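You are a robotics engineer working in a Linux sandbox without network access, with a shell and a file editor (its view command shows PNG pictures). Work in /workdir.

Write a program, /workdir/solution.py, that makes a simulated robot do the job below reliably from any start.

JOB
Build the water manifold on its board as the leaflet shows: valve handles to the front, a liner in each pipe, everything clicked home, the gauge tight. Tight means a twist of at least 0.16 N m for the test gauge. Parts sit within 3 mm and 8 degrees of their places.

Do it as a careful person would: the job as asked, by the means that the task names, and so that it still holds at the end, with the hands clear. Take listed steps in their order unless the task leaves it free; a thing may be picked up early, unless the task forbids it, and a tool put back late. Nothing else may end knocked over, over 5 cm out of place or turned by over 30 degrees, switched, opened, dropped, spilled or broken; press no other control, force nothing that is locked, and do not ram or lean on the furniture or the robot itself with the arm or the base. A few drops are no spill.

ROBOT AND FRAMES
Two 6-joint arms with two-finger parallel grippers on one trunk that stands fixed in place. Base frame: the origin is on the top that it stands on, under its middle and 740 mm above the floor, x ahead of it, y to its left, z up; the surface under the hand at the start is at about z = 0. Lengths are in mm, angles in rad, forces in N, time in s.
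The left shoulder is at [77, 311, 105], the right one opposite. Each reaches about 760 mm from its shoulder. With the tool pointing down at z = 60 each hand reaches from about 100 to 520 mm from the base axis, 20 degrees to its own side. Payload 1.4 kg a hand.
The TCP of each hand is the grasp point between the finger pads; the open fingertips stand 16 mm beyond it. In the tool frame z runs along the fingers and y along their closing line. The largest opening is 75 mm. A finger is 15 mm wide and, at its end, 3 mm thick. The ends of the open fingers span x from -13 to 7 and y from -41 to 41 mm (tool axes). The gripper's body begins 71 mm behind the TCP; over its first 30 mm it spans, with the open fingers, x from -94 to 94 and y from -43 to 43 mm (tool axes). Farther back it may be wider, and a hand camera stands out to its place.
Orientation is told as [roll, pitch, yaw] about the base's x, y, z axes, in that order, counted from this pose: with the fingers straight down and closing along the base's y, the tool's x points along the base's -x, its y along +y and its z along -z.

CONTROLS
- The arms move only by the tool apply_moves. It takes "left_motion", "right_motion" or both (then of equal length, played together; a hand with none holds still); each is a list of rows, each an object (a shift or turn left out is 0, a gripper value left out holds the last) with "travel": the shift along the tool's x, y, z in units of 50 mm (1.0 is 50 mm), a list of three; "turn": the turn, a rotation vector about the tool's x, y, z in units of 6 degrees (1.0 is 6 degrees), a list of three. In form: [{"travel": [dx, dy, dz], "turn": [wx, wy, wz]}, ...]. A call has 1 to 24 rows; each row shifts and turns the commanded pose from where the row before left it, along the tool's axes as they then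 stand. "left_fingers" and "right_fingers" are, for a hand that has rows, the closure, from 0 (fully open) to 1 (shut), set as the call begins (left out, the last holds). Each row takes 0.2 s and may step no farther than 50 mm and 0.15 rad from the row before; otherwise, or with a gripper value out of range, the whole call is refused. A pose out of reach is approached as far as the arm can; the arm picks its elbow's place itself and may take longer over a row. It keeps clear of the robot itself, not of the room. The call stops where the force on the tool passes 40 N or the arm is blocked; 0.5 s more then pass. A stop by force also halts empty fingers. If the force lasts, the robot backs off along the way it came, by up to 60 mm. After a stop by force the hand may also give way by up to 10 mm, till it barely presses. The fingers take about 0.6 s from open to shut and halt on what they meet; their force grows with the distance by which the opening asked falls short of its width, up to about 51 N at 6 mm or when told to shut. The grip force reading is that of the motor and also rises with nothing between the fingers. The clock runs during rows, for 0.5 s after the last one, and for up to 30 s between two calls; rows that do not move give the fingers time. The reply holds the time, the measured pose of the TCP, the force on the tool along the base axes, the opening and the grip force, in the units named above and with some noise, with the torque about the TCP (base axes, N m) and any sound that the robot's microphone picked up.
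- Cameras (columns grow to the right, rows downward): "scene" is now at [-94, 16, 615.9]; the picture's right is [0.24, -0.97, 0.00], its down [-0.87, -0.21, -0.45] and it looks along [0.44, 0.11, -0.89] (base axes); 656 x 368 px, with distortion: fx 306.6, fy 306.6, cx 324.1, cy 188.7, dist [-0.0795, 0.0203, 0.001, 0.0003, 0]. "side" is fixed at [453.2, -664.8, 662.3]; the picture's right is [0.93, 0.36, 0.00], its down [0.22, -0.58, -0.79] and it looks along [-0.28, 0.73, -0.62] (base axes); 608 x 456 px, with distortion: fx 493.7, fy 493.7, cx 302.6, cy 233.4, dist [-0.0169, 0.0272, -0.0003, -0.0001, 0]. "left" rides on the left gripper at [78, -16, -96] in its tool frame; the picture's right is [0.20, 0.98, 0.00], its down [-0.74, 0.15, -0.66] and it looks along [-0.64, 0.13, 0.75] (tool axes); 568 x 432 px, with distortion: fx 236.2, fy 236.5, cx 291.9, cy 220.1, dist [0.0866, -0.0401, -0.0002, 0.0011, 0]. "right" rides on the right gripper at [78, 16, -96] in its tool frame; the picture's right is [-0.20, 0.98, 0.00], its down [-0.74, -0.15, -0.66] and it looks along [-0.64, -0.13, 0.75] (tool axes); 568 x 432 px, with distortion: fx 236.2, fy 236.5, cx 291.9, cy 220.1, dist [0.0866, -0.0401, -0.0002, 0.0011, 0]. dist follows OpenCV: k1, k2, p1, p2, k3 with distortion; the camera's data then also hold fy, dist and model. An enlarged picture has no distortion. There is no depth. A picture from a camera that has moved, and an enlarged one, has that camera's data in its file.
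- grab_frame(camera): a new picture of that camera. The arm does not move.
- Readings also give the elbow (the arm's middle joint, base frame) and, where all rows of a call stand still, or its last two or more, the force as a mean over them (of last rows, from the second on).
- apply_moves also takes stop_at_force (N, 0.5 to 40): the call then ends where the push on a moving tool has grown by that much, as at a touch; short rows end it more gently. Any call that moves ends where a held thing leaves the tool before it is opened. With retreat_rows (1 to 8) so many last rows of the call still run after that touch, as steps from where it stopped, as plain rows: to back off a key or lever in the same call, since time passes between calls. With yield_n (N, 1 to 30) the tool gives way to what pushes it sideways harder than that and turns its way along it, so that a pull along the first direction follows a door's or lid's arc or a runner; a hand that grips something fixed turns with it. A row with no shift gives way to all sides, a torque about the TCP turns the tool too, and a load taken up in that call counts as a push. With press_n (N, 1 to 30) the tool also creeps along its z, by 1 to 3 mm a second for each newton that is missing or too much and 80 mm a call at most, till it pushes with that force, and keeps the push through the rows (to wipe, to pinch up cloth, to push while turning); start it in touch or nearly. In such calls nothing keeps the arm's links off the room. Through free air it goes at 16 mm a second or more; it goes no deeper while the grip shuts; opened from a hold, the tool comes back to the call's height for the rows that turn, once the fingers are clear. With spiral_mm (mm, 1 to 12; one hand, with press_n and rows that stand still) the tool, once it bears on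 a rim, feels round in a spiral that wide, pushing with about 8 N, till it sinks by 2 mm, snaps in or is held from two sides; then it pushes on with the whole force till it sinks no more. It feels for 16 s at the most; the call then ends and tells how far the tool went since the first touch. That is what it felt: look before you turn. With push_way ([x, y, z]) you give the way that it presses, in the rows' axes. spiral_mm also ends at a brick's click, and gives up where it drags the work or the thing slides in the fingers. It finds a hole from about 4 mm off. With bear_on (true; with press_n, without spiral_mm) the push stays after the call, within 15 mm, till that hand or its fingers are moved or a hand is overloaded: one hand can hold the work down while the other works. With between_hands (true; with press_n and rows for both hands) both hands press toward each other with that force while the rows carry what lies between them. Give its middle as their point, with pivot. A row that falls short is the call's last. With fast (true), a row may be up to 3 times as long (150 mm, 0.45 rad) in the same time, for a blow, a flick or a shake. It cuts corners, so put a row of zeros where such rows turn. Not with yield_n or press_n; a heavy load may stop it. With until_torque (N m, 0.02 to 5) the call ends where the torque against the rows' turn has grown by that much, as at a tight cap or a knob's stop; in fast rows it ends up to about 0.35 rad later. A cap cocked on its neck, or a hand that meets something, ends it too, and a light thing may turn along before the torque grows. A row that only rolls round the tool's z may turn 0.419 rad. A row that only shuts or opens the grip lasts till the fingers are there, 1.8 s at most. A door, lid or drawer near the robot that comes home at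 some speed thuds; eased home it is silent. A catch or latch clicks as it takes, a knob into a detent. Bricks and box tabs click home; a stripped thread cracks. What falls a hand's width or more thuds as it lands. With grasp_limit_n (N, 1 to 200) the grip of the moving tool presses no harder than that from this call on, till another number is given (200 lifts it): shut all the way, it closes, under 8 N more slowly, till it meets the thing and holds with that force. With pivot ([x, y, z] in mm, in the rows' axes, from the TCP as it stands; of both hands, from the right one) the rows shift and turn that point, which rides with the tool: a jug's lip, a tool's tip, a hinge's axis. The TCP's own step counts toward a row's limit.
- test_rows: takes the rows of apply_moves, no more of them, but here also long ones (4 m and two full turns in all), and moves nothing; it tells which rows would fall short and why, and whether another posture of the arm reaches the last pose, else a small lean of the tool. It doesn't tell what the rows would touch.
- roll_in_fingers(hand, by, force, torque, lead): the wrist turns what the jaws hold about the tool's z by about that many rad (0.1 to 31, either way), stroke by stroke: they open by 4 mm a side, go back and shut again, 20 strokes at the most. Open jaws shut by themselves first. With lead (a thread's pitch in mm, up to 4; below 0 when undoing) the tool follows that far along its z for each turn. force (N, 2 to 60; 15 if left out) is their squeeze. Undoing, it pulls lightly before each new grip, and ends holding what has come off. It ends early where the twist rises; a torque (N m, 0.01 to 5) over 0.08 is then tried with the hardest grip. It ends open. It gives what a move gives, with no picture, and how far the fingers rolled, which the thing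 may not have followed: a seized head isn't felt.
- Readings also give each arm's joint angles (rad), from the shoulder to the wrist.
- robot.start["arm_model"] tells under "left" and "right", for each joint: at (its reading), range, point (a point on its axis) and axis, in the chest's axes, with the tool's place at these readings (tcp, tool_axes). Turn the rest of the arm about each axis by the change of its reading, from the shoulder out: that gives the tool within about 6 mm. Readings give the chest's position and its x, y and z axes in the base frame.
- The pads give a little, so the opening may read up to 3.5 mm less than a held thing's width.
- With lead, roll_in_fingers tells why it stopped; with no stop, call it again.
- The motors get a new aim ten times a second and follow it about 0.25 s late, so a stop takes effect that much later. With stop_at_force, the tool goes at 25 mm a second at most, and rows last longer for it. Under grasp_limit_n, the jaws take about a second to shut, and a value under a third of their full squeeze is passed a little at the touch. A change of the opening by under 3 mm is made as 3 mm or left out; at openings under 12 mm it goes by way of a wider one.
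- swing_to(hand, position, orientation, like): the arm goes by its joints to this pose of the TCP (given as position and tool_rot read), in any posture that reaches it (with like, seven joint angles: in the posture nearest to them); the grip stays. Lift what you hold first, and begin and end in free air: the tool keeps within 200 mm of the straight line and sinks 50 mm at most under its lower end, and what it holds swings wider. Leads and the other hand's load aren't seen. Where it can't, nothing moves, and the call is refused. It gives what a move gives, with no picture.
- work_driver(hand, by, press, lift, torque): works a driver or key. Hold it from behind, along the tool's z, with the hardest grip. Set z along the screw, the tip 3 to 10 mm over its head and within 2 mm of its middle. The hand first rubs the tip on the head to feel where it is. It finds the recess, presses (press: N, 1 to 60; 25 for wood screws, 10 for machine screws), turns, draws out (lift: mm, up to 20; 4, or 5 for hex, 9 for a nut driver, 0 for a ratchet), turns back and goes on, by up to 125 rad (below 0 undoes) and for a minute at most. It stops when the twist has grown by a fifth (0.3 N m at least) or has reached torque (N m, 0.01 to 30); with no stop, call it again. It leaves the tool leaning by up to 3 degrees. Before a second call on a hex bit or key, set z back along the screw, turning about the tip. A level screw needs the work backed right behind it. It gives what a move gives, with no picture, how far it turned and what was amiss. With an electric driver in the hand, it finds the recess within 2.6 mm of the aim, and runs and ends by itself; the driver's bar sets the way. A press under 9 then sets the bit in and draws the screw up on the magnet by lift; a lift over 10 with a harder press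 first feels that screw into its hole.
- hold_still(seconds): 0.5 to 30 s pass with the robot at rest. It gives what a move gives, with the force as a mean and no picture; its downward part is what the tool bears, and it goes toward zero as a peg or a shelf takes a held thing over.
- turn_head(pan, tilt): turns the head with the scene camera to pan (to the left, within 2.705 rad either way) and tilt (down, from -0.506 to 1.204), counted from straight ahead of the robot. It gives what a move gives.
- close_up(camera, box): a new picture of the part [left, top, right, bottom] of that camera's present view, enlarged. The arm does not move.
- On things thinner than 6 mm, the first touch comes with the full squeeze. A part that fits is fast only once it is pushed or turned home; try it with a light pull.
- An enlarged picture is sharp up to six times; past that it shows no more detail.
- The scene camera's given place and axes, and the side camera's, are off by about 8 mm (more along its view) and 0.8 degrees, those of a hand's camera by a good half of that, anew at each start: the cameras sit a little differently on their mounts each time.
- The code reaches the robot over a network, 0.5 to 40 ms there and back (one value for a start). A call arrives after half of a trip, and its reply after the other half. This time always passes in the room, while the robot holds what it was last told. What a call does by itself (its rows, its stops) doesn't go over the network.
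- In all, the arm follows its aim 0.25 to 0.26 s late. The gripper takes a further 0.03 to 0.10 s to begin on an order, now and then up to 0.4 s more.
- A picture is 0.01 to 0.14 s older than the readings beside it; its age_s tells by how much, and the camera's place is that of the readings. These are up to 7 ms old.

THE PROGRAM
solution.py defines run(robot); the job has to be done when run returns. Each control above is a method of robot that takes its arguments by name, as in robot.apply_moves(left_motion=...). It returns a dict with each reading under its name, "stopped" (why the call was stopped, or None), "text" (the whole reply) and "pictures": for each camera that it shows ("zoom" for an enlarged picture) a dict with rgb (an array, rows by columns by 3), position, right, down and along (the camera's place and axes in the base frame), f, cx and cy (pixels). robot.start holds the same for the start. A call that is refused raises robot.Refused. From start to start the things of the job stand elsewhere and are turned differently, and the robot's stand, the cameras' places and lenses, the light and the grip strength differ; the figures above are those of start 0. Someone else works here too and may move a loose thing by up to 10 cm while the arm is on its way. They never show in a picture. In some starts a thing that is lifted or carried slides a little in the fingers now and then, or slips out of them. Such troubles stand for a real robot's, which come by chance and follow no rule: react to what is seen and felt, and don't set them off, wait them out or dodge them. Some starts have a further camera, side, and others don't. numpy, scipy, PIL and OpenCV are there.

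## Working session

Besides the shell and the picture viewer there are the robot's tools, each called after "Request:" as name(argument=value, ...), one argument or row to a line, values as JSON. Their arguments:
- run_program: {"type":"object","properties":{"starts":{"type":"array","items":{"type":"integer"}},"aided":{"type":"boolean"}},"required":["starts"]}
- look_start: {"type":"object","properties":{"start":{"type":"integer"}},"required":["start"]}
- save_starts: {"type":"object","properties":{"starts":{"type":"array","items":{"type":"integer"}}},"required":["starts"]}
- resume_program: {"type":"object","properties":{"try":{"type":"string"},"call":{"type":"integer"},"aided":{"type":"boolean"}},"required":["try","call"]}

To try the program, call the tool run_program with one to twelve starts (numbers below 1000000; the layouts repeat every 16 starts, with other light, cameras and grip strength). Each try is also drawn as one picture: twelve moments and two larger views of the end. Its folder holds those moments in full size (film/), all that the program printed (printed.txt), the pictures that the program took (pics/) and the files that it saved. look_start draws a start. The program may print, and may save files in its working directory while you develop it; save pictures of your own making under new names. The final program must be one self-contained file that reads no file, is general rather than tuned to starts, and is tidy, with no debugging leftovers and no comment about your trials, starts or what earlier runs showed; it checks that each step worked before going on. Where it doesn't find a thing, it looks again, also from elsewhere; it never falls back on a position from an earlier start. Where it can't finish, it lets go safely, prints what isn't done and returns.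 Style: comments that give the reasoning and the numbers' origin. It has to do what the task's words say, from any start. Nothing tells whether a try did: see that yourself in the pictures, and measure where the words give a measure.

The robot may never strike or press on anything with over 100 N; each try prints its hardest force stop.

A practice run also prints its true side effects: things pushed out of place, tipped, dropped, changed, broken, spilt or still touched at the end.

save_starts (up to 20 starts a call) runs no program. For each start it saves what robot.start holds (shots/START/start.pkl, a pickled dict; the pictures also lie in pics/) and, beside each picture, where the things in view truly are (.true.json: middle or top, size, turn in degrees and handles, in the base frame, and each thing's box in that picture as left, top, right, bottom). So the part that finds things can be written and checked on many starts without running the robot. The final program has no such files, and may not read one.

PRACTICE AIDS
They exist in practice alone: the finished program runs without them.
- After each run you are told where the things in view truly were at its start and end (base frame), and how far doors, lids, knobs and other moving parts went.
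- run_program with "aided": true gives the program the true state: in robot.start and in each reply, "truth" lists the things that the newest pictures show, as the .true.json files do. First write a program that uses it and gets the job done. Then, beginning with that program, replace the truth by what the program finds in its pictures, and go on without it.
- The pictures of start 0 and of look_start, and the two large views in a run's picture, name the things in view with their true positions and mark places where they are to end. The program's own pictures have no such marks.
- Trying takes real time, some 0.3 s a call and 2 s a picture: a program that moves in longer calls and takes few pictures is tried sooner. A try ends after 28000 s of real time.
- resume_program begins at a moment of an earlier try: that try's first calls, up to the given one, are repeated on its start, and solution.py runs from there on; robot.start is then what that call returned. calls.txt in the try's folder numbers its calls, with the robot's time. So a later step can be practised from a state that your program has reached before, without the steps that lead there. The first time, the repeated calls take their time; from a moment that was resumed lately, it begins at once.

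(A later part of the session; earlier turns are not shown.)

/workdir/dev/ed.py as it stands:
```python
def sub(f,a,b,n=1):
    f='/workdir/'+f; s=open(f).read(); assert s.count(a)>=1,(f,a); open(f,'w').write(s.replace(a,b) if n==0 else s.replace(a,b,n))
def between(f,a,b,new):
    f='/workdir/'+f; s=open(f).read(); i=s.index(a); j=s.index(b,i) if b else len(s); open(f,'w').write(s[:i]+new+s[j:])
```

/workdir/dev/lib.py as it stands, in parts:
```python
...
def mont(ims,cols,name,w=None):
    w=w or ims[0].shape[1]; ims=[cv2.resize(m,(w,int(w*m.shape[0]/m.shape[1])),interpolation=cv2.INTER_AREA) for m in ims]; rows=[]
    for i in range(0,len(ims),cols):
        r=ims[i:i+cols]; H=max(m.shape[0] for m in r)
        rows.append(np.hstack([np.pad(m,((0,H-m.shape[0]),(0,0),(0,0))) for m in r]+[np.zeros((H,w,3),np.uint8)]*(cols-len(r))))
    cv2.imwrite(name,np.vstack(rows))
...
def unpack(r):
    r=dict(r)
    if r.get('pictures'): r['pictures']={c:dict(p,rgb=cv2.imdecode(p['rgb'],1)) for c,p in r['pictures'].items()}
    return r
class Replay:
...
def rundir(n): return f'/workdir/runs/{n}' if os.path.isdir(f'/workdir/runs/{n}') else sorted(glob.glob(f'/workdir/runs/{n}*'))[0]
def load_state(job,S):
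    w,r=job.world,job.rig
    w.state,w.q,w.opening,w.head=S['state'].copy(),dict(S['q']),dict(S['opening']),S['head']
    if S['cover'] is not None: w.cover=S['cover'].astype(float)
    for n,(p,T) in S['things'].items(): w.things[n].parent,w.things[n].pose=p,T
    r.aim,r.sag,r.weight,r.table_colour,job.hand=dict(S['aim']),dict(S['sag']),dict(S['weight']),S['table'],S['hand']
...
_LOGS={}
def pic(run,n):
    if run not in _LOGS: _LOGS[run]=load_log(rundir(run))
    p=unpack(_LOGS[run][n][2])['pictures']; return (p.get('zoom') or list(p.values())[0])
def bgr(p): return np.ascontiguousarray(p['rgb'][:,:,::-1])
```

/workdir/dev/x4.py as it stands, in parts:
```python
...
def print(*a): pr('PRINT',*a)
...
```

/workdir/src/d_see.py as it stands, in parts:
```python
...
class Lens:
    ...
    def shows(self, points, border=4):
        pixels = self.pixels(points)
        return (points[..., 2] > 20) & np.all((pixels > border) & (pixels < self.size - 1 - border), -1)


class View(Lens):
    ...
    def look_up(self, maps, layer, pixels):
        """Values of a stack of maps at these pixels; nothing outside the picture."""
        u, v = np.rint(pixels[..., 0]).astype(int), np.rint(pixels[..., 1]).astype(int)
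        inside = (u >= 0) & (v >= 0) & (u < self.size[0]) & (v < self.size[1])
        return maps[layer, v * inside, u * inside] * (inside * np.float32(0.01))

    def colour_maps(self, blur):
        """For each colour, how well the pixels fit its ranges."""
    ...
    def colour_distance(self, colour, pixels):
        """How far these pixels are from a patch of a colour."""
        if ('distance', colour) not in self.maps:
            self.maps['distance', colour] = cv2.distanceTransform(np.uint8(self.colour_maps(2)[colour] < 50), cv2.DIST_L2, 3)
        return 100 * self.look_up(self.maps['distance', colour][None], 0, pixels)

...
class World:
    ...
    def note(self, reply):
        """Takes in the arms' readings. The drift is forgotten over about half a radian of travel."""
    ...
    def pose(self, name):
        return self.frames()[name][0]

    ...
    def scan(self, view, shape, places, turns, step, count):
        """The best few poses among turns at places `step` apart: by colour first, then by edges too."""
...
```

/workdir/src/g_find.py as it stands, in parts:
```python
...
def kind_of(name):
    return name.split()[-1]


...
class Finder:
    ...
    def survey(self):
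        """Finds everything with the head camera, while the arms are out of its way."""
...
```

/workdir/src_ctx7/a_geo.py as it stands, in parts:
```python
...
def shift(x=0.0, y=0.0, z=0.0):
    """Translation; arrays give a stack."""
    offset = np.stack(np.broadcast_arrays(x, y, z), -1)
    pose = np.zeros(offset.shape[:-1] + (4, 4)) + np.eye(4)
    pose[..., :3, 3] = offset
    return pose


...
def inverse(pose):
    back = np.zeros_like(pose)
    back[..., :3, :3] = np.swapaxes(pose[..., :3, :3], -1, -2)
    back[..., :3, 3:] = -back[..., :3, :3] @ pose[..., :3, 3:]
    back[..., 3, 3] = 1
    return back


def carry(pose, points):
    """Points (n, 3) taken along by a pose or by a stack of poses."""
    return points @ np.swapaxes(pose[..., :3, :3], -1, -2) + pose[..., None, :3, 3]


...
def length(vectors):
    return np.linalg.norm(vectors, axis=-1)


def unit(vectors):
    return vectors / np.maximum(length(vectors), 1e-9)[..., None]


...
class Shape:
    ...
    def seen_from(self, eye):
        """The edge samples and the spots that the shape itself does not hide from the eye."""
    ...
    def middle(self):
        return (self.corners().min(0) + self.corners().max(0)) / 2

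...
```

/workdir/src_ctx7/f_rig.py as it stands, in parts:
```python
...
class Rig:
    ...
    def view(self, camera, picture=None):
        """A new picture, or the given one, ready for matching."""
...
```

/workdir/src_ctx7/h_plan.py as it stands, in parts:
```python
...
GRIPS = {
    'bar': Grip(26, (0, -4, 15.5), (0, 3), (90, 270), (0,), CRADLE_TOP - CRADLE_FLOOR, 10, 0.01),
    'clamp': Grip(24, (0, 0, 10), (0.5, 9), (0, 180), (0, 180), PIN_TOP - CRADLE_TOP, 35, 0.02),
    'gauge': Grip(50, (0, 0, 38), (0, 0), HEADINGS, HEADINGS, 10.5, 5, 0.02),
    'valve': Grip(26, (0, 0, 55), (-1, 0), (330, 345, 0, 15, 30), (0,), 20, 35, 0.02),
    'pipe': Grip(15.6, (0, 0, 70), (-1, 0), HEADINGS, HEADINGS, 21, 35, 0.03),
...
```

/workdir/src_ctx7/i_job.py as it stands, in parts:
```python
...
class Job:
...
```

Request:
run_program(
  starts=[18,19,23,24,25,26],
  aided=true,
)

```text
start 18: the program ran to its end; ended at 19 s after 13 calls; force stops 0; side effects: none; picture: runs/033_start18/film.png
truly, at the start (base frame, mm): brass manifold bar middle [354.0, 253.0, 26.0], turned -79.0 degrees; pipe liner middle [285.0, -77.0, 18.0], turned -90.0 degrees; pipe liner middle [285.0, -119.0, 18.0], turned -90.0 degrees; pipe liner middle [285.0, -161.0, 18.0], turned -90.0 degrees; pipe liner middle [285.0, -203.0, 18.0], turned -90.0 degrees; saddle clamp middle [266.0, 497.0, 9.0], turned -100.0 degrees; saddle clamp middle [372.0, 489.0, 9.0], turned -55.0 degrees; test gauge middle [390.0, 615.0, 31.0], turned -90.0 degrees; red ball valve middle [301.0, 551.0, 33.0], turned -70.0 degrees; blue ball valve middle [151.0, 536.0, 33.0], turned -126.0 degrees; white ball valve middle [192.0, 432.0, 33.0], turned -115.0 degrees; orange ball valve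 middle [121.0, 447.0, 33.0], turned -128.0 degrees; red pipe length middle [360.0, -119.0, 48.0], turned -90.0 degrees; blue pipe length middle [360.0, -203.0, 48.0], turned -90.0 degrees; white pipe length middle [360.0, -77.0, 48.0], turned -90.0 degrees; orange pipe length middle [360.0, -161.0, 48.0], turned -90.0 degrees
truly, at the end (base frame, mm): brass manifold bar middle [354.0, 253.0, 26.0], turned -79.0 degrees; pipe liner middle [285.0, -77.0, 18.0], turned -90.0 degrees; pipe liner middle [285.0, -119.0, 18.0], turned -90.0 degrees; pipe liner middle [285.0, -161.0, 18.0], turned -90.0 degrees; pipe liner middle [285.0, -203.0, 18.0], turned -90.0 degrees; saddle clamp middle [266.0, 497.0, 9.0], turned -100.0 degrees; saddle clamp middle [372.0, 489.0, 9.0], turned -55.0 degrees; test gauge middle [390.0, 615.0, 31.0], turned -90.0 degrees; red ball valve middle [301.0, 551.0, 33.0], turned -70.0 degrees; blue ball valve middle [151.0, 536.0, 33.0], turned -126.0 degrees; white ball valve middle [192.0, 432.0, 33.0], turned -115.0 degrees; orange ball valve middle [121.0, 447.0, 33.0], turned -128.0 degrees; red pipe length middle [360.0, -119.0, 48.0], turned -90.0 degrees; blue pipe length middle [360.0, -203.0, 48.0], turned -90.0 degrees; white pipe length middle [360.0, -77.0, 48.0], turned -90.0 degrees; orange pipe length middle [360.0, -161.0, 48.0], turned -90.0 degrees
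bar 5 mm 0 deg; gauge 6 mm -0 deg; first clamp 6 mm 179 deg; second clamp 6 mm 1 deg; red valve 6 mm -0 deg; red pipe 5 mm -0 deg; red liner 5 mm -0 deg; blue valve 6 mm -2 deg; blue pipe 5 mm -0 deg; blue liner 5 mm -0 deg; white valve 5 mm -3 deg; white pipe 6 mm -0 deg; white liner 5 mm -0 deg; orange valve 5 mm -2 deg; orange pipe 5 mm -0 deg; orange liner 5 mm -0 deg mem 786 cpu 27

start 19: the program ran to its end; ended at 19 s after 13 calls; force stops 0; side effects: none; picture: runs/033_start19/film.png
truly, at the start (base frame, mm): brass manifold bar middle [385.0, 190.0, 26.0], turned -99.0 degrees; pipe liner middle [285.0, -127.0, 18.0], turned -90.0 degrees; pipe liner middle [285.0, -169.0, 18.0], turned -90.0 degrees; pipe liner middle [285.0, -211.0, 18.0], turned -90.0 degrees; pipe liner middle [285.0, -253.0, 18.0], turned -90.0 degrees; saddle clamp middle [406.0, 471.0, 9.0], turned -104.0 degrees; saddle clamp middle [425.0, 405.0, 9.0], turned -65.0 degrees; test gauge middle [390.0, 565.0, 31.0], turned -90.0 degrees; red ball valve middle [175.0, 423.0, 33.0], turned -70.0 degrees; blue ball valve middle [241.0, 544.0, 33.0], turned -58.0 degrees; white ball valve middle [267.0, 380.0, 33.0], turned -74.0 degrees; orange ball valve middle [286.0, 439.0, 33.0], turned -98.0 degrees; red pipe length middle [360.0, -169.0, 48.0], turned -90.0 degrees; blue pipe length middle [360.0, -253.0, 48.0], turned -90.0 degrees; white pipe length middle [360.0, -127.0, 48.0], turned -90.0 degrees; orange pipe length middle [360.0, -211.0, 48.0], turned -90.0 degrees
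truly, at the end (base frame, mm): brass manifold bar middle [385.0, 190.0, 26.0], turned -99.0 degrees; pipe liner middle [285.0, -127.0, 18.0], turned -90.0 degrees; pipe liner middle [285.0, -169.0, 18.0], turned -90.0 degrees; pipe liner middle [285.0, -211.0, 18.0], turned -90.0 degrees; pipe liner middle [285.0, -253.0, 18.0], turned -90.0 degrees; saddle clamp middle [406.0, 471.0, 9.0], turned -104.0 degrees; saddle clamp middle [425.0, 405.0, 9.0], turned -65.0 degrees; test gauge middle [390.0, 565.0, 31.0], turned -90.0 degrees; red ball valve middle [175.0, 423.0, 33.0], turned -70.0 degrees; blue ball valve middle [241.0, 544.0, 33.0], turned -58.0 degrees; white ball valve middle [267.0, 380.0, 33.0], turned -74.0 degrees; orange ball valve middle [286.0, 439.0, 33.0], turned -98.0 degrees; red pipe length middle [360.0, -169.0, 48.0], turned -90.0 degrees; blue pipe length middle [360.0, -253.0, 48.0], turned -90.0 degrees; white pipe length middle [360.0, -127.0, 48.0], turned -90.0 degrees; orange pipe length middle [360.0, -211.0, 48.0], turned -90.0 degrees
red liner 5 mm 0 deg; blue liner 5 mm 0 deg; white liner 5 mm 0 deg; orange liner 5 mm 0 deg mem 752 cpu 28

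start 23: the program ran to its end; ended at 19 s after 13 calls; force stops 0; side effects: none; picture: runs/033_start23/film.png
truly, at the start (base frame, mm): brass manifold bar middle [386.0, 138.0, 26.0], turned -81.0 degrees; pipe liner middle [285.0, -127.0, 18.0], turned -90.0 degrees; pipe liner middle [285.0, -169.0, 18.0], turned -90.0 degrees; pipe liner middle [285.0, -211.0, 18.0], turned -90.0 degrees; pipe liner middle [285.0, -253.0, 18.0], turned -90.0 degrees; saddle clamp middle [412.0, 468.0, 9.0], turned -78.0 degrees; saddle clamp middle [315.0, 444.0, 9.0], turned -66.0 degrees; test gauge middle [390.0, 565.0, 31.0], turned -90.0 degrees; red ball valve middle [307.0, 523.0, 33.0], turned -102.0 degrees; blue ball valve middle [181.0, 568.0, 33.0], turned -100.0 degrees; white ball valve middle [374.0, 363.0, 33.0], turned -99.0 degrees; orange ball valve middle [187.0, 430.0, 33.0], turned -103.0 degrees; red pipe length middle [360.0, -169.0, 48.0], turned -90.0 degrees; blue pipe length middle [360.0, -253.0, 48.0], turned -90.0 degrees; white pipe length middle [360.0, -127.0, 48.0], turned -90.0 degrees; orange pipe length middle [360.0, -211.0, 48.0], turned -90.0 degrees
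truly, at the end (base frame, mm): brass manifold bar middle [386.0, 138.0, 26.0], turned -81.0 degrees; pipe liner middle [285.0, -127.0, 18.0], turned -90.0 degrees; pipe liner middle [285.0, -169.0, 18.0], turned -90.0 degrees; pipe liner middle [285.0, -211.0, 18.0], turned -90.0 degrees; pipe liner middle [285.0, -253.0, 18.0], turned -90.0 degrees; saddle clamp middle [412.0, 468.0, 9.0], turned -78.0 degrees; saddle clamp middle [315.0, 444.0, 9.0], turned -66.0 degrees; test gauge middle [390.0, 565.0, 31.0], turned -90.0 degrees; red ball valve middle [307.0, 523.0, 33.0], turned -102.0 degrees; blue ball valve middle [181.0, 568.0, 33.0], turned -100.0 degrees; white ball valve middle [374.0, 363.0, 33.0], turned -99.0 degrees; orange ball valve middle [187.0, 430.0, 33.0], turned -103.0 degrees; red pipe length middle [360.0, -169.0, 48.0], turned -90.0 degrees; blue pipe length middle [360.0, -253.0, 48.0], turned -90.0 degrees; white pipe length middle [360.0, -127.0, 48.0], turned -90.0 degrees; orange pipe length middle [360.0, -211.0, 48.0], turned -90.0 degrees
bar 10 mm 0 deg; gauge 9 mm 0 deg; first clamp 9 mm 0 deg; second clamp 10 mm -0 deg; red valve 9 mm 1 deg; red pipe 10 mm 0 deg; red liner 11 mm 0 deg; blue valve 9 mm 1 deg; blue pipe 10 mm 0 deg; blue liner 11 mm 0 deg; white valve 9 mm 1 deg; white pipe 11 mm 0 deg; white liner 11 mm 0 deg; orange valve 10 mm 1 deg; orange pipe 11 mm 0 deg; orange liner 11 mm 0 deg mem 746 cpu 29

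start 24: the program ran to its end; ended at 19 s after 13 calls; force stops 0; side effects: none; picture: runs/033_start24/film.png
truly, at the start (base frame, mm): brass manifold bar middle [357.0, 99.0, 26.0], turned -102.0 degrees; pipe liner middle [285.0, -127.0, 18.0], turned -90.0 degrees; pipe liner middle [285.0, -169.0, 18.0], turned -90.0 degrees; pipe liner middle [285.0, -211.0, 18.0], turned -90.0 degrees; pipe liner middle [285.0, -253.0, 18.0], turned -90.0 degrees; saddle clamp middle [463.0, 486.0, 9.0], turned -97.0 degrees; saddle clamp middle [364.0, 399.0, 9.0], turned -102.0 degrees; test gauge middle [390.0, 565.0, 31.0], turned -90.0 degrees; red ball valve middle [269.0, 488.0, 33.0], turned -95.0 degrees; blue ball valve middle [127.0, 488.0, 33.0], turned -69.0 degrees; white ball valve middle [269.0, 378.0, 33.0], turned -75.0 degrees; orange ball valve middle [142.0, 383.0, 33.0], turned -93.0 degrees; red pipe length middle [360.0, -169.0, 48.0], turned -90.0 degrees; blue pipe length middle [360.0, -253.0, 48.0], turned -90.0 degrees; white pipe length middle [360.0, -127.0, 48.0], turned -90.0 degrees; orange pipe length middle [360.0, -211.0, 48.0], turned -90.0 degrees
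truly, at the end (base frame, mm): brass manifold bar middle [357.0, 99.0, 26.0], turned -102.0 degrees; pipe liner middle [285.0, -127.0, 18.0], turned -90.0 degrees; pipe liner middle [285.0, -169.0, 18.0], turned -90.0 degrees; pipe liner middle [285.0, -211.0, 18.0], turned -90.0 degrees; pipe liner middle [285.0, -253.0, 18.0], turned -90.0 degrees; saddle clamp middle [463.0, 486.0, 9.0], turned -97.0 degrees; saddle clamp middle [364.0, 399.0, 9.0], turned -102.0 degrees; test gauge middle [390.0, 565.0, 31.0], turned -90.0 degrees; red ball valve middle [269.0, 488.0, 33.0], turned -95.0 degrees; blue ball valve middle [127.0, 488.0, 33.0], turned -69.0 degrees; white ball valve middle [269.0, 378.0, 33.0], turned -75.0 degrees; orange ball valve middle [142.0, 383.0, 33.0], turned -93.0 degrees; red pipe length middle [360.0, -169.0, 48.0], turned -90.0 degrees; blue pipe length middle [360.0, -253.0, 48.0], turned -90.0 degrees; white pipe length middle [360.0, -127.0, 48.0], turned -90.0 degrees; orange pipe length middle [360.0, -211.0, 48.0], turned -90.0 degrees
bar 9 mm -0 deg; gauge 11 mm 0 deg; first clamp 10 mm 180 deg; second clamp 11 mm -180 deg; red valve 10 mm 1 deg; red pipe 8 mm -0 deg; red liner 6 mm -0 deg; blue valve 10 mm -0 deg; blue pipe 8 mm -0 deg; blue liner 6 mm -0 deg; white valve 10 mm -1 deg; white pipe 10 mm -0 deg; white liner 6 mm -0 deg; orange valve 9 mm -7 deg; orange pipe 9 mm -0 deg; orange liner 6 mm -0 deg mem 761 cpu 25

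start 25: the program ran to its end; ended at 19 s after 13 calls; force stops 0; side effects: none; picture: runs/033_start25/film.png
truly, at the start (base frame, mm): brass manifold bar middle [350.0, -65.0, 26.0], turned -97.0 degrees; pipe liner middle [285.0, -327.0, 18.0], turned -90.0 degrees; pipe liner middle [285.0, -369.0, 18.0], turned -90.0 degrees; pipe liner middle [285.0, -411.0, 18.0], turned -90.0 degrees; pipe liner middle [285.0, -453.0, 18.0], turned -90.0 degrees; saddle clamp middle [278.0, 261.0, 9.0], turned -107.0 degrees; saddle clamp middle [371.0, 218.0, 9.0], turned -89.0 degrees; test gauge middle [390.0, 365.0, 31.0], turned -90.0 degrees; red ball valve middle [281.0, 346.0, 33.0], turned -106.0 degrees; blue ball valve middle [210.0, 360.0, 33.0], turned -50.0 degrees; white ball valve middle [327.0, 159.0, 33.0], turned -87.0 degrees; orange ball valve middle [166.0, 263.0, 33.0], turned -62.0 degrees; red pipe length middle [360.0, -369.0, 48.0], turned -90.0 degrees; blue pipe length middle [360.0, -453.0, 48.0], turned -90.0 degrees; white pipe length middle [360.0, -327.0, 48.0], turned -90.0 degrees; orange pipe length middle [360.0, -411.0, 48.0], turned -90.0 degrees
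truly, at the end (base frame, mm): brass manifold bar middle [350.0, -65.0, 26.0], turned -97.0 degrees; pipe liner middle [285.0, -327.0, 18.0], turned -90.0 degrees; pipe liner middle [285.0, -369.0, 18.0], turned -90.0 degrees; pipe liner middle [285.0, -411.0, 18.0], turned -90.0 degrees; pipe liner middle [285.0, -453.0, 18.0], turned -90.0 degrees; saddle clamp middle [278.0, 261.0, 9.0], turned -107.0 degrees; saddle clamp middle [371.0, 218.0, 9.0], turned -89.0 degrees; test gauge middle [390.0, 365.0, 31.0], turned -90.0 degrees; red ball valve middle [281.0, 346.0, 33.0], turned -106.0 degrees; blue ball valve middle [210.0, 360.0, 33.0], turned -50.0 degrees; white ball valve middle [327.0, 159.0, 33.0], turned -87.0 degrees; orange ball valve middle [166.0, 263.0, 33.0], turned -62.0 degrees; red pipe length middle [360.0, -369.0, 48.0], turned -90.0 degrees; blue pipe length middle [360.0, -453.0, 48.0], turned -90.0 degrees; white pipe length middle [360.0, -327.0, 48.0], turned -90.0 degrees; orange pipe length middle [360.0, -411.0, 48.0], turned -90.0 degrees
bar 6 mm 0 deg; gauge 6 mm -0 deg; first clamp 6 mm -180 deg; second clamp 6 mm 0 deg; red valve 6 mm 3 deg; red pipe 4 mm -0 deg; red liner 5 mm -0 deg; MISSING red cap; blue valve 6 mm 1 deg; blue pipe 4 mm -0 deg; blue liner 5 mm -0 deg; white valve 5 mm -0 deg; white pipe 5 mm -0 deg; white liner 5 mm -0 deg; orange valve 6 mm -0 deg; orange pipe 4 mm -0 deg; orange liner 5 mm -0 deg mem 816 cpu 27

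start 26: the program ran to its end; ended at 19 s after 13 calls; force stops 0; side effects: none; picture: runs/033_start26/film.png
truly, at the start (base frame, mm): brass manifold bar middle [374.0, 152.0, 26.0], turned -103.0 degrees; pipe liner middle [285.0, -127.0, 18.0], turned -90.0 degrees; pipe liner middle [285.0, -169.0, 18.0], turned -90.0 degrees; pipe liner middle [285.0, -211.0, 18.0], turned -90.0 degrees; pipe liner middle [285.0, -253.0, 18.0], turned -90.0 degrees; saddle clamp middle [408.0, 464.0, 9.0], turned -111.0 degrees; saddle clamp middle [451.0, 386.0, 9.0], turned -68.0 degrees; test gauge middle [390.0, 565.0, 31.0], turned -90.0 degrees; red ball valve middle [172.0, 382.0, 33.0], turned -125.0 degrees; blue ball valve middle [138.0, 561.0, 33.0], turned -73.0 degrees; white ball valve middle [266.0, 406.0, 33.0], turned -70.0 degrees; orange ball valve middle [270.0, 507.0, 33.0], turned -124.0 degrees; red pipe length middle [360.0, -169.0, 48.0], turned -90.0 degrees; blue pipe length middle [360.0, -253.0, 48.0], turned -90.0 degrees; white pipe length middle [360.0, -127.0, 48.0], turned -90.0 degrees; orange pipe length middle [360.0, -211.0, 48.0], turned -90.0 degrees
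truly, at the end (base frame, mm): brass manifold bar middle [374.0, 152.0, 26.0], turned -103.0 degrees; pipe liner middle [285.0, -127.0, 18.0], turned -90.0 degrees; pipe liner middle [285.0, -169.0, 18.0], turned -90.0 degrees; pipe liner middle [285.0, -211.0, 18.0], turned -90.0 degrees; pipe liner middle [285.0, -253.0, 18.0], turned -90.0 degrees; saddle clamp middle [408.0, 464.0, 9.0], turned -111.0 degrees; saddle clamp middle [451.0, 386.0, 9.0], turned -68.0 degrees; test gauge middle [390.0, 565.0, 31.0], turned -90.0 degrees; red ball valve middle [172.0, 382.0, 33.0], turned -125.0 degrees; blue ball valve middle [138.0, 561.0, 33.0], turned -73.0 degrees; white ball valve middle [266.0, 406.0, 33.0], turned -70.0 degrees; orange ball valve middle [270.0, 507.0, 33.0], turned -124.0 degrees; red pipe length middle [360.0, -169.0, 48.0], turned -90.0 degrees; blue pipe length middle [360.0, -253.0, 48.0], turned -90.0 degrees; white pipe length middle [360.0, -127.0, 48.0], turned -90.0 degrees; orange pipe length middle [360.0, -211.0, 48.0], turned -90.0 degrees
red liner 5 mm 0 deg; blue liner 5 mm 0 deg; white liner 5 mm 0 deg; orange liner 5 mm 0 deg mem 750 cpu 28
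```

```bash
cd /workdir; awk '{print $2}' /tmp/mem.txt | sort -n | tail -1; head -30 /tmp/mem.txt | tr '\n' ';'; cat > /tmp/v.py <<'EOF'
exec(open('/workdir/dev/lib.py').read())
mont([bgr(pic('033_start25',n)) for n in (7,8,9,10,11,12,13) if _LOGS.get('033_start25') is None or _LOGS['033_start25'][n][2].get('pictures')][-6:],2,'/workdir/view/m.png',656)
EOF
python3 /tmp/v.py; cat runs/033_start25/calls.txt | cut -c1-100
```

```text
3568
18:23:05 331 0;18:23:10 325 0;18:23:15 329 0;18:23:20 329 0;18:23:25 329 0;18:23:30 329 0;18:23:35 329 0;18:23:40 329 0;18:23:45 330 0;18:23:50 330 0;18:23:55 330 0;18:24:00 330 0;18:24:05 330 0;18:24:10 346 0;18:24:15 688 0;18:24:20 644 0;18:24:25 614 0;18:24:30 683 0;18:24:35 673 0;18:24:40 778 0;18:24:45 792 0;18:24:50 908 0;18:24:55 880 0;18:25:00 1282 0;18:25:05 1773 0;18:25:10 2432 0;18:25:15 2491 0;18:25:20 2672 0;18:25:25 2917 0;18:25:30 3057 0;1 5.8 s apply_moves
2 8.7 s apply_moves
3 14.2 s apply_moves
4 17.1 s apply_moves
5 17.2 s grab_frame
6 18.8 s turn_head
7 18.9 s grab_frame
8 19.0 s close_up
9 19.1 s close_up
10 19.1 s close_up
11 19.2 s close_up
12 19.2 s close_up
13 19.3 s close_up
```

View /workdir/view/m.png

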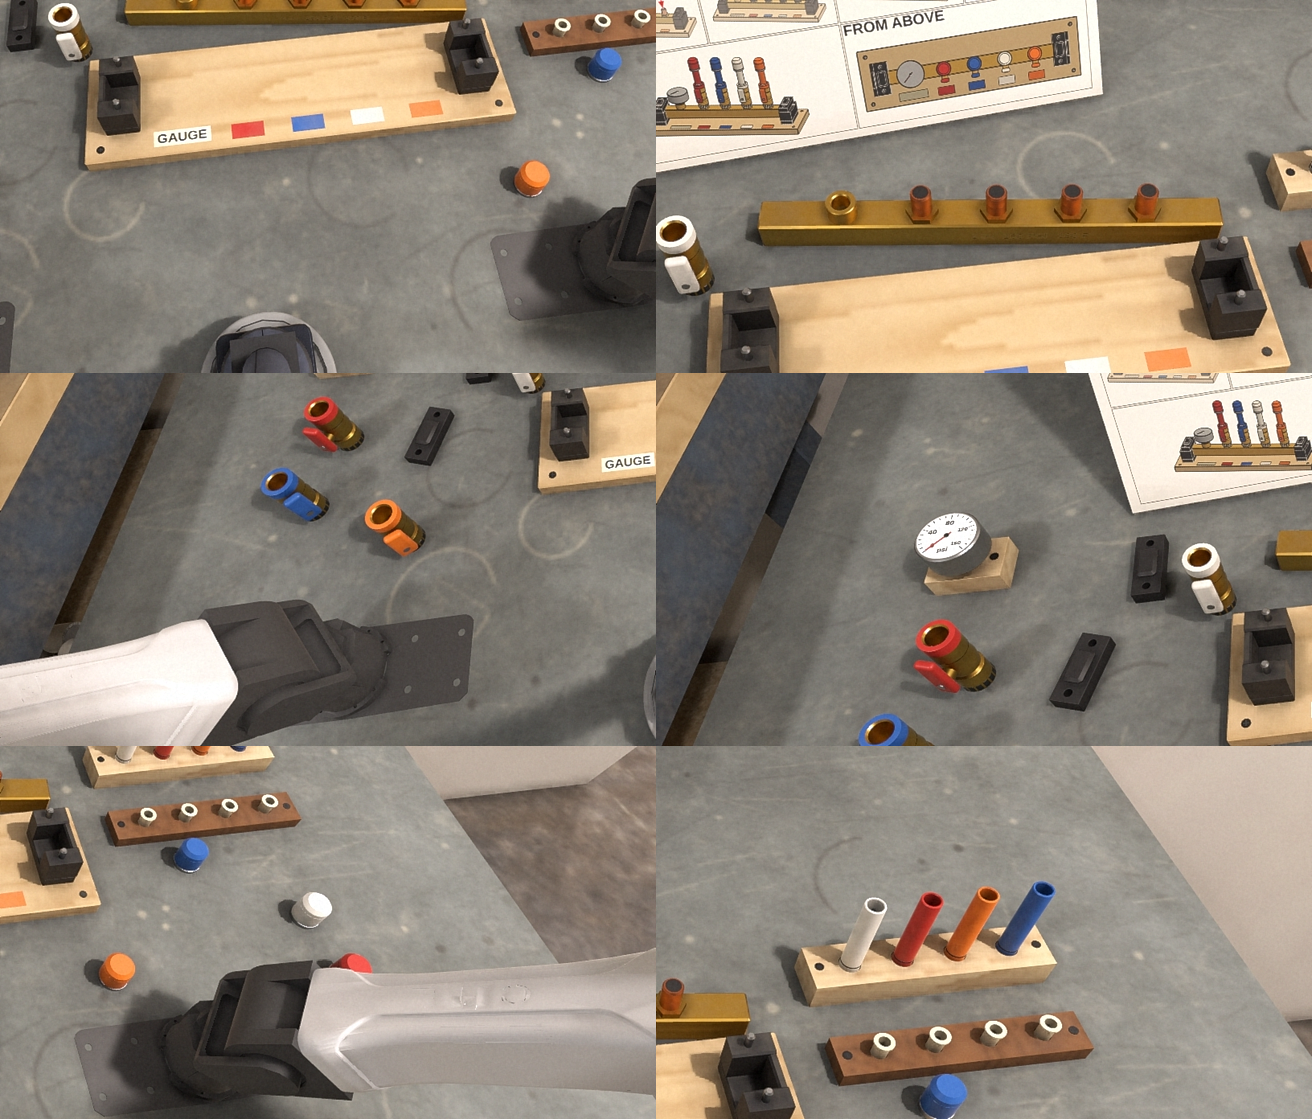

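```bash
cd /workdir && cat > /tmp/e3.py <<'EOF'
import sys; sys.path.insert(0,'/workdir/dev')
from ed import *
f='src/d_see.py'
between(f,"    def scan(self, view, shape","class Match:",'''    def scan(self, view, shape, places, turns, step, count):
        """The best few poses among turns at places `step` apart: by colour first, then by edges too."""
        to_camera, centre = inverse(self.pose(view.camera + ' camera')), shape.middle()
        middles = carry(to_camera, places + carry(turns, centre[None]).mean(0))
        keep = view.shows(middles)
        for colour in np.unique(shape.spots[:, 3]).astype(int):
            spots = shape.spots[shape.spots[:, 3] == colour, :3]
            if len(spots) > 0.2 * len(shape.spots):
                reach = (np.median(length(spots - centre)) + step) * view.focal[0] / middles[:, 2]
                keep &= view.colour_distance(colour, view.pixels(middles)) < reach
        places, outlines = places[keep], {}
        poses, scores = [np.zeros((0, 4, 4))], [np.zeros(0)]
        for batch in np.array_split(turns, min(len(turns), len(turns) * len(places) // 40000 + 1)):
            guesses = (shift(*places.T)[:, None] @ batch).reshape(-1, 4, 4)
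            local = to_camera @ guesses
            middles, eyes = carry(local, centre[None])[:, 0], inverse(local)[:, :3, 3]
            # Poses that are seen from about the same side and distance share one outline.
            kinds = np.rint(2.5 * unit(eyes)) @ [1, 8, 64] + 512 * np.rint(np.log2(length(middles)))
            shown = view.shows(middles)
            for kind in np.unique(kinds[shown]):
                group = np.flatnonzero(shown & (kinds == kind))
                if kind not in outlines:
                    outlines[kind] = [self.random.permutation(rows) for rows in shape.seen_from(eyes[group].mean(0))]
                edges, spots = outlines[kind][0][:70], outlines[kind][1][:24]
                if len(spots) < 3:
                    continue
                blur = max(1, 0.5 * step * view.focal[0] / length(middles[group]).mean())
                colours = spots[:, 3].astype(int)
                tint = view.look_up(view.colour_maps(2), colours[:8], view.pixels(carry(local[group], spots[:8, :3])))
                group = group[tint.mean(1) > 0.25]
                pixels = view.pixels(carry(local[group], edges[:, :3]))
                along = view.pixels(carry(local[group], edges[:, :3] + 0.1 * edges[:, 3:6])) - pixels
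                score = view.score(pixels, along[..., ::-1] * [-1, 1], view.pixels(carry(local[group], spots[:, :3])), colours, blur)
                poses.append(guesses[group[score > 0.3]])
                scores.append(score[score > 0.3])
        poses, scores, found = np.concatenate(poses), np.concatenate(scores), []
        middles = carry(poses, centre[None])[:, 0]
        while len(found) < count and np.any(scores > 0):
            best = scores.argmax()
            found.append((scores[best], poses[best]))
            alike = np.sum(poses[:, :3, :3] * poses[best, :3, :3], (1, 2)) > 1.5
            scores[alike & (length(middles - middles[best]) < 3 * step)] = 0
            scores[length(poses[:, :3, 3] - poses[best, :3, 3]) < 2.5 * step * (len(turns) < 7)] = 0
        return found


''')
EOF
python3 /tmp/e3.py; cat > dev/t20.py <<'EOF'
exec(open('/workdir/dev/lib.py').read())
import resource
for run in sys.argv[1:]:
    R=Replay(rundir(run)); job=Job(R); t=time.time(); job.rig.park=lambda h:None
    R.i=4; job.world.note(unpack(R.L[4][2]))
    job.finder.survey(); S=pickle.load(open(rundir(run)+'/state_013.pkl','rb')); w=job.world
    now={n:w.pose(n) for n,t in w.things.items() if t.slot and t.parent}
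    load_state(job,S)
    o=[]
    for n,T in w.things.items():
        if T.slot and (n in now)!=bool(T.parent): o.append((n,n in now))
        elif T.slot and n in now and length(now[n][:3,3]-w.pose(n)[:3,3])>3: o.append((n,now[n][:3,3].round(),w.pose(n)[:3,3].round()))
    print(run,'%.0fs'%(time.time()-t),resource.getrusage(0).ru_maxrss>>10,o)
EOF
export OMP_NUM_THREADS=1; python3 dev/t20.py 033_start18 033_start25 033_start24
```

```text
Traceback (most recent call last):
  File "/workdir/dev/t20.py", line 6, in <module>
    job.finder.survey(); S=pickle.load(open(rundir(run)+'/state_013.pkl','rb')); w=job.world
                                       ~~~~^^^^^^^^^^^^^^^^^^^^^^^^^^^^^^^^^^^
FileNotFoundError: [Errno 2] No such file or directory: '/workdir/runs/033_start18/state_013.pkl'
```

```bash
cd /workdir && cat > dev/t20.py <<'EOF'
exec(open('/workdir/dev/lib.py').read())
import resource
def surveyed(run):
    R=Replay(rundir(run)); job=Job(R); job.rig.park=lambda h:None
    i=[k for k,l in enumerate(R.L) if l[0]=='grab_frame'][0]-1
    ff=job.finder.fit_fingers
    def fb(f=job.finder.find_board): R.i=i; job.world.note(unpack(R.L[i][2])); f()
    job.finder.find_board=fb
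    job.finder.survey(); return job,R
if __name__=='__main__':
  for run in sys.argv[1:]:
    t=time.time(); job,R=surveyed(run); w=job.world
    tr=[x for l in R.L[:14] for x in l[2].get('truth') or []]
    err={n:min(length(carry(w.pose(n),T.shape.middle()[None])[0]-x['centre']) for x in tr) for n,T in w.things.items() if T.slot and T.parent and kind_of(n) in GRIPS and kind_of(n)!='cap'}
    print(run,'%.0fs'%(time.time()-t),resource.getrusage(0).ru_maxrss>>10,'missing',[n for n,T in w.things.items() if not T.parent],'err %.0f..%.0f'%(min(err.values()),max(err.values())),flush=True)
    pickle.dump(dict(state=w.state,cover=w.cover,things={n:(T.parent,T.pose) for n,T in w.things.items()},q=w.q,opening=w.opening,head=w.head,aim=job.rig.aim,sag=job.rig.sag,weight=job.rig.weight,table=job.rig.table_colour,hand=None),open(rundir(run)+'/surveyed.pkl','wb'))
EOF
export OMP_NUM_THREADS=1; python3 dev/t20.py 033_start18 033_start25 033_start24 032_start4 032_start5 031_start1 > /tmp/a.txt 2>&1 & python3 dev/t20.py 033_start19 033_start23 033_start26 031_start14 032_start6 026_start6; wait; cat /tmp/a.txt
```

```text
033_start19 33s 440 missing [] err 0..5
033_start23 31s 460 missing [] err 9..11
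033_start26 30s 497 missing [] err 1..6
031_start14 39s 515 missing ['blue cap'] err 1..2
032_start6 34s 528 missing [] err 11..21
026_start6 34s 572 missing [] err 10..19
033_start18 33s 418 missing [] err 4..7
033_start25 31s 483 missing ['red cap'] err 6..7
033_start24 30s 498 missing [] err 6..10
032_start4 30s 498 missing [] err 6..11
032_start5 34s 557 missing [] err 12..18
031_start1 36s 594 missing [] err 1..7
```

```bash
cd /workdir && grep -h " over " runs/032_start[345]/out.txt | cut -c1-70 | tr '\n' ';'; echo; for s in 3 4 5; do echo "== $s"; grep -A1 "DROPPED" runs/032_start$s/out.txt | grep -v "^--" | cut -c1-110 | head -0; grep -n "checkpoint end" runs/032_start$s/out.txt; grep "'name'" runs/032_start$s/out.txt | python3 -c "
import sys,ast
for l in sys.stdin:
    t=ast.literal_eval(l[l.index('{'):]); print((t['name'],t['centre'],t['yaw'],t['tilt'],t['foot_top_z']),end=' ')
"; echo; done
```

```text
251  351 over pipe liner [269. -63.   7.];259  375 over pipe liner [94. 41.  7.];266  398 over pipe liner [220. -75.   7.];269  400 over pipe liner [ 408. -214.    7.];275  418 over test gauge [393. 568.  32.];278  420 over blue ball valve [165. 517.  12.];283  435 over blue pipe length [ 474. -221.    8.];286  438 over white pipe length [359. -75.  24.];289  440 over orange pipe length [ 313. -215.   28.];243  345 over brass manifold bar [350. 146.  20.];250  367 over pipe liner [306. -33.  25.];253  369 over pipe liner [ 224. -229.    7.];256  371 over pipe liner [ 281. -165.   20.];259  374 over pipe liner [ 284. -339.    7.];264  391 over blue ball valve [143. 532.  12.];231  330 over pipe liner [271.  33.  28.];237  350 over pipe liner [ 288. -166.   19.];240  352 over pipe liner [ 202. -261.    7.];243  353 over pipe liner [ 210. -212.    7.];249  371 over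 test gauge [305. 585.  23.];252  372 over red ball valve [274. 502.  12.];255  374 over blue ball valve [325. 486.  20.];258  376 over white ball valve [183. 388.  19.];261  377 over orange ball valve [113. 339.  34.];
== 3
209:249  340 == checkpoint end
('brass manifold bar', [381.0, 190.0, 26.0], -98.0, 0, [0.0, 51.0]) ('pipe liner', [269.0, -63.0, 7.0], 100.0, 84, [-5.0, 18.0]) ('pipe liner', [94.0, 41.0, 7.0], 17.0, 84, [-3.0, 17.0]) ('pipe liner', [220.0, -75.0, 7.0], -131.0, 84, [-4.0, 18.0]) ('pipe liner', [408.0, -214.0, 7.0], -6.0, 84, [-3.0, 16.0]) ('saddle clamp', [403.0, 470.0, 9.0], -106.0, 0, [0.0, 18.0]) ('saddle clamp', [449.0, 404.0, 9.0], -55.0, 0, [0.0, 18.0]) ('test gauge', [393.0, 568.0, 32.0], -87.0, 13, [2.0, 63.0]) ('red ball valve', [175.0, 423.0, 33.0], -70.0, 0, [0.0, 66.0]) ('blue ball valve', [165.0, 517.0, 12.0], -72.0, 90, [-5.0, 29.0]) ('white ball valve', [267.0, 380.0, 33.0], -74.0, 0, [0.0, 66.0]) ('orange ball valve', [322.0, 148.0, 33.0], -92.0, 0, [0.0, 66.0]) ('red pipe length', [621.0, -319.0, 8.0], -35.0, 90, [-2.0, 18.0]) ('blue pipe length', [474.0, -221.0, 8.0], -76.0, 90, [-3.0, 19.0]) ('white pipe length', [359.0, -75.0, 24.0], -24.0, 66, [-4.0, 51.0]) ('orange pipe length', [313.0, -215.0, 28.0], -77.0, 98, [12.0, 43.0]) 
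== 4
177:241  336 == checkpoint end
('brass manifold bar', [350.0, 146.0, 20.0], -88.0, 73, [0.0, 40.0]) ('pipe liner', [306.0, -33.0, 25.0], -16.0, 84, [14.0, 35.0]) ('pipe liner', [224.0, -229.0, 7.0], 106.0, 84, [-2.0, 16.0]) ('pipe liner', [281.0, -165.0, 20.0], 59.0, 106, [8.0, 31.0]) ('pipe liner', [284.0, -339.0, 7.0], -83.0, 84, [-2.0, 15.0]) ('saddle clamp', [260.0, 543.0, 9.0], -72.0, 0, [0.0, 18.0]) ('saddle clamp', [323.0, 121.0, 12.0], -2.0, 163, [-3.0, 27.0]) ('test gauge', [360.0, 422.0, 25.0], -65.0, 90, [-10.0, 60.0]) ('red ball valve', [231.0, 417.0, 33.0], -111.0, 0, [0.0, 66.0]) ('blue ball valve', [143.0, 532.0, 12.0], 35.0, 90, [-5.0, 28.0]) ('white ball valve', [292.0, 371.0, 33.0], -117.0, 0, [0.0, 66.0]) ('orange ball valve', [151.0, 499.0, 31.0], -137.0, 46, [-4.0, 66.0]) ('red pipe length', [345.0, -36.0, 8.0], -179.0, 90, [-2.0, 17.0]) ('blue pipe length', [393.0, -83.0, 8.0], 81.0, 90, [0.0, 16.0]) ('white pipe length', [360.0, -127.0, 48.0], -76.0, 0, [6.0, 90.0]) ('orange pipe length', [360.0, -211.0, 48.0], -90.0, 0, [6.0, 90.0]) 
== 5
264:229  319 == checkpoint end
('brass manifold bar', [381.0, 189.0, 26.0], -98.0, 0, [0.0, 51.0]) ('pipe liner', [271.0, 33.0, 28.0], 61.0, 180, [18.0, 38.0]) ('pipe liner', [288.0, -166.0, 19.0], -75.0, 60, [5.0, 33.0]) ('pipe liner', [202.0, -261.0, 7.0], 130.0, 84, [-5.0, 18.0]) ('pipe liner', [210.0, -212.0, 7.0], -157.0, 84, [-4.0, 17.0]) ('saddle clamp', [275.0, 457.0, 9.0], -50.0, 0, [0.0, 18.0]) ('saddle clamp', [413.0, 402.0, 9.0], -98.0, 0, [0.0, 18.0]) ('test gauge', [305.0, 585.0, 23.0], -94.0, 180, [0.0, 45.0]) ('red ball valve', [274.0, 502.0, 12.0], -47.0, 90, [-5.0, 29.0]) ('blue ball valve', [325.0, 486.0, 20.0], 127.0, 91, [0.0, 39.0]) ('white ball valve', [183.0, 388.0, 19.0], -141.0, 90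, [0.0, 38.0]) ('orange ball valve', [113.0, 339.0, 34.0], -11.0, 174, [-2.0, 69.0]) ('red pipe length', [215.0, -68.0, 8.0], 97.0, 90, [-3.0, 19.0]) ('blue pipe length', [291.0, -179.0, 22.0], 113.0, 90, [12.0, 31.0]) ('white pipe length', [360.0, -127.0, 48.0], -89.0, 0, [6.0, 90.0]) ('orange pipe length', [460.0, -192.0, 8.0], -84.0, 90, [-1.0, 17.0]) 
```

```bash
cd /workdir && cat > /tmp/v.py <<'EOF'
exec(open('/workdir/dev/lib.py').read())
ims=[bgr(pic('032_start5',n)) for n in (251,254,257,263,233,242)]+[bgr(pic('032_start3',n)) for n in (285,288)]+[bgr(pic('032_start4',245))]
mont(ims,3,'/workdir/view/m.png',568)
EOF
python3 /tmp/v.py
```

```text
(no output)
```

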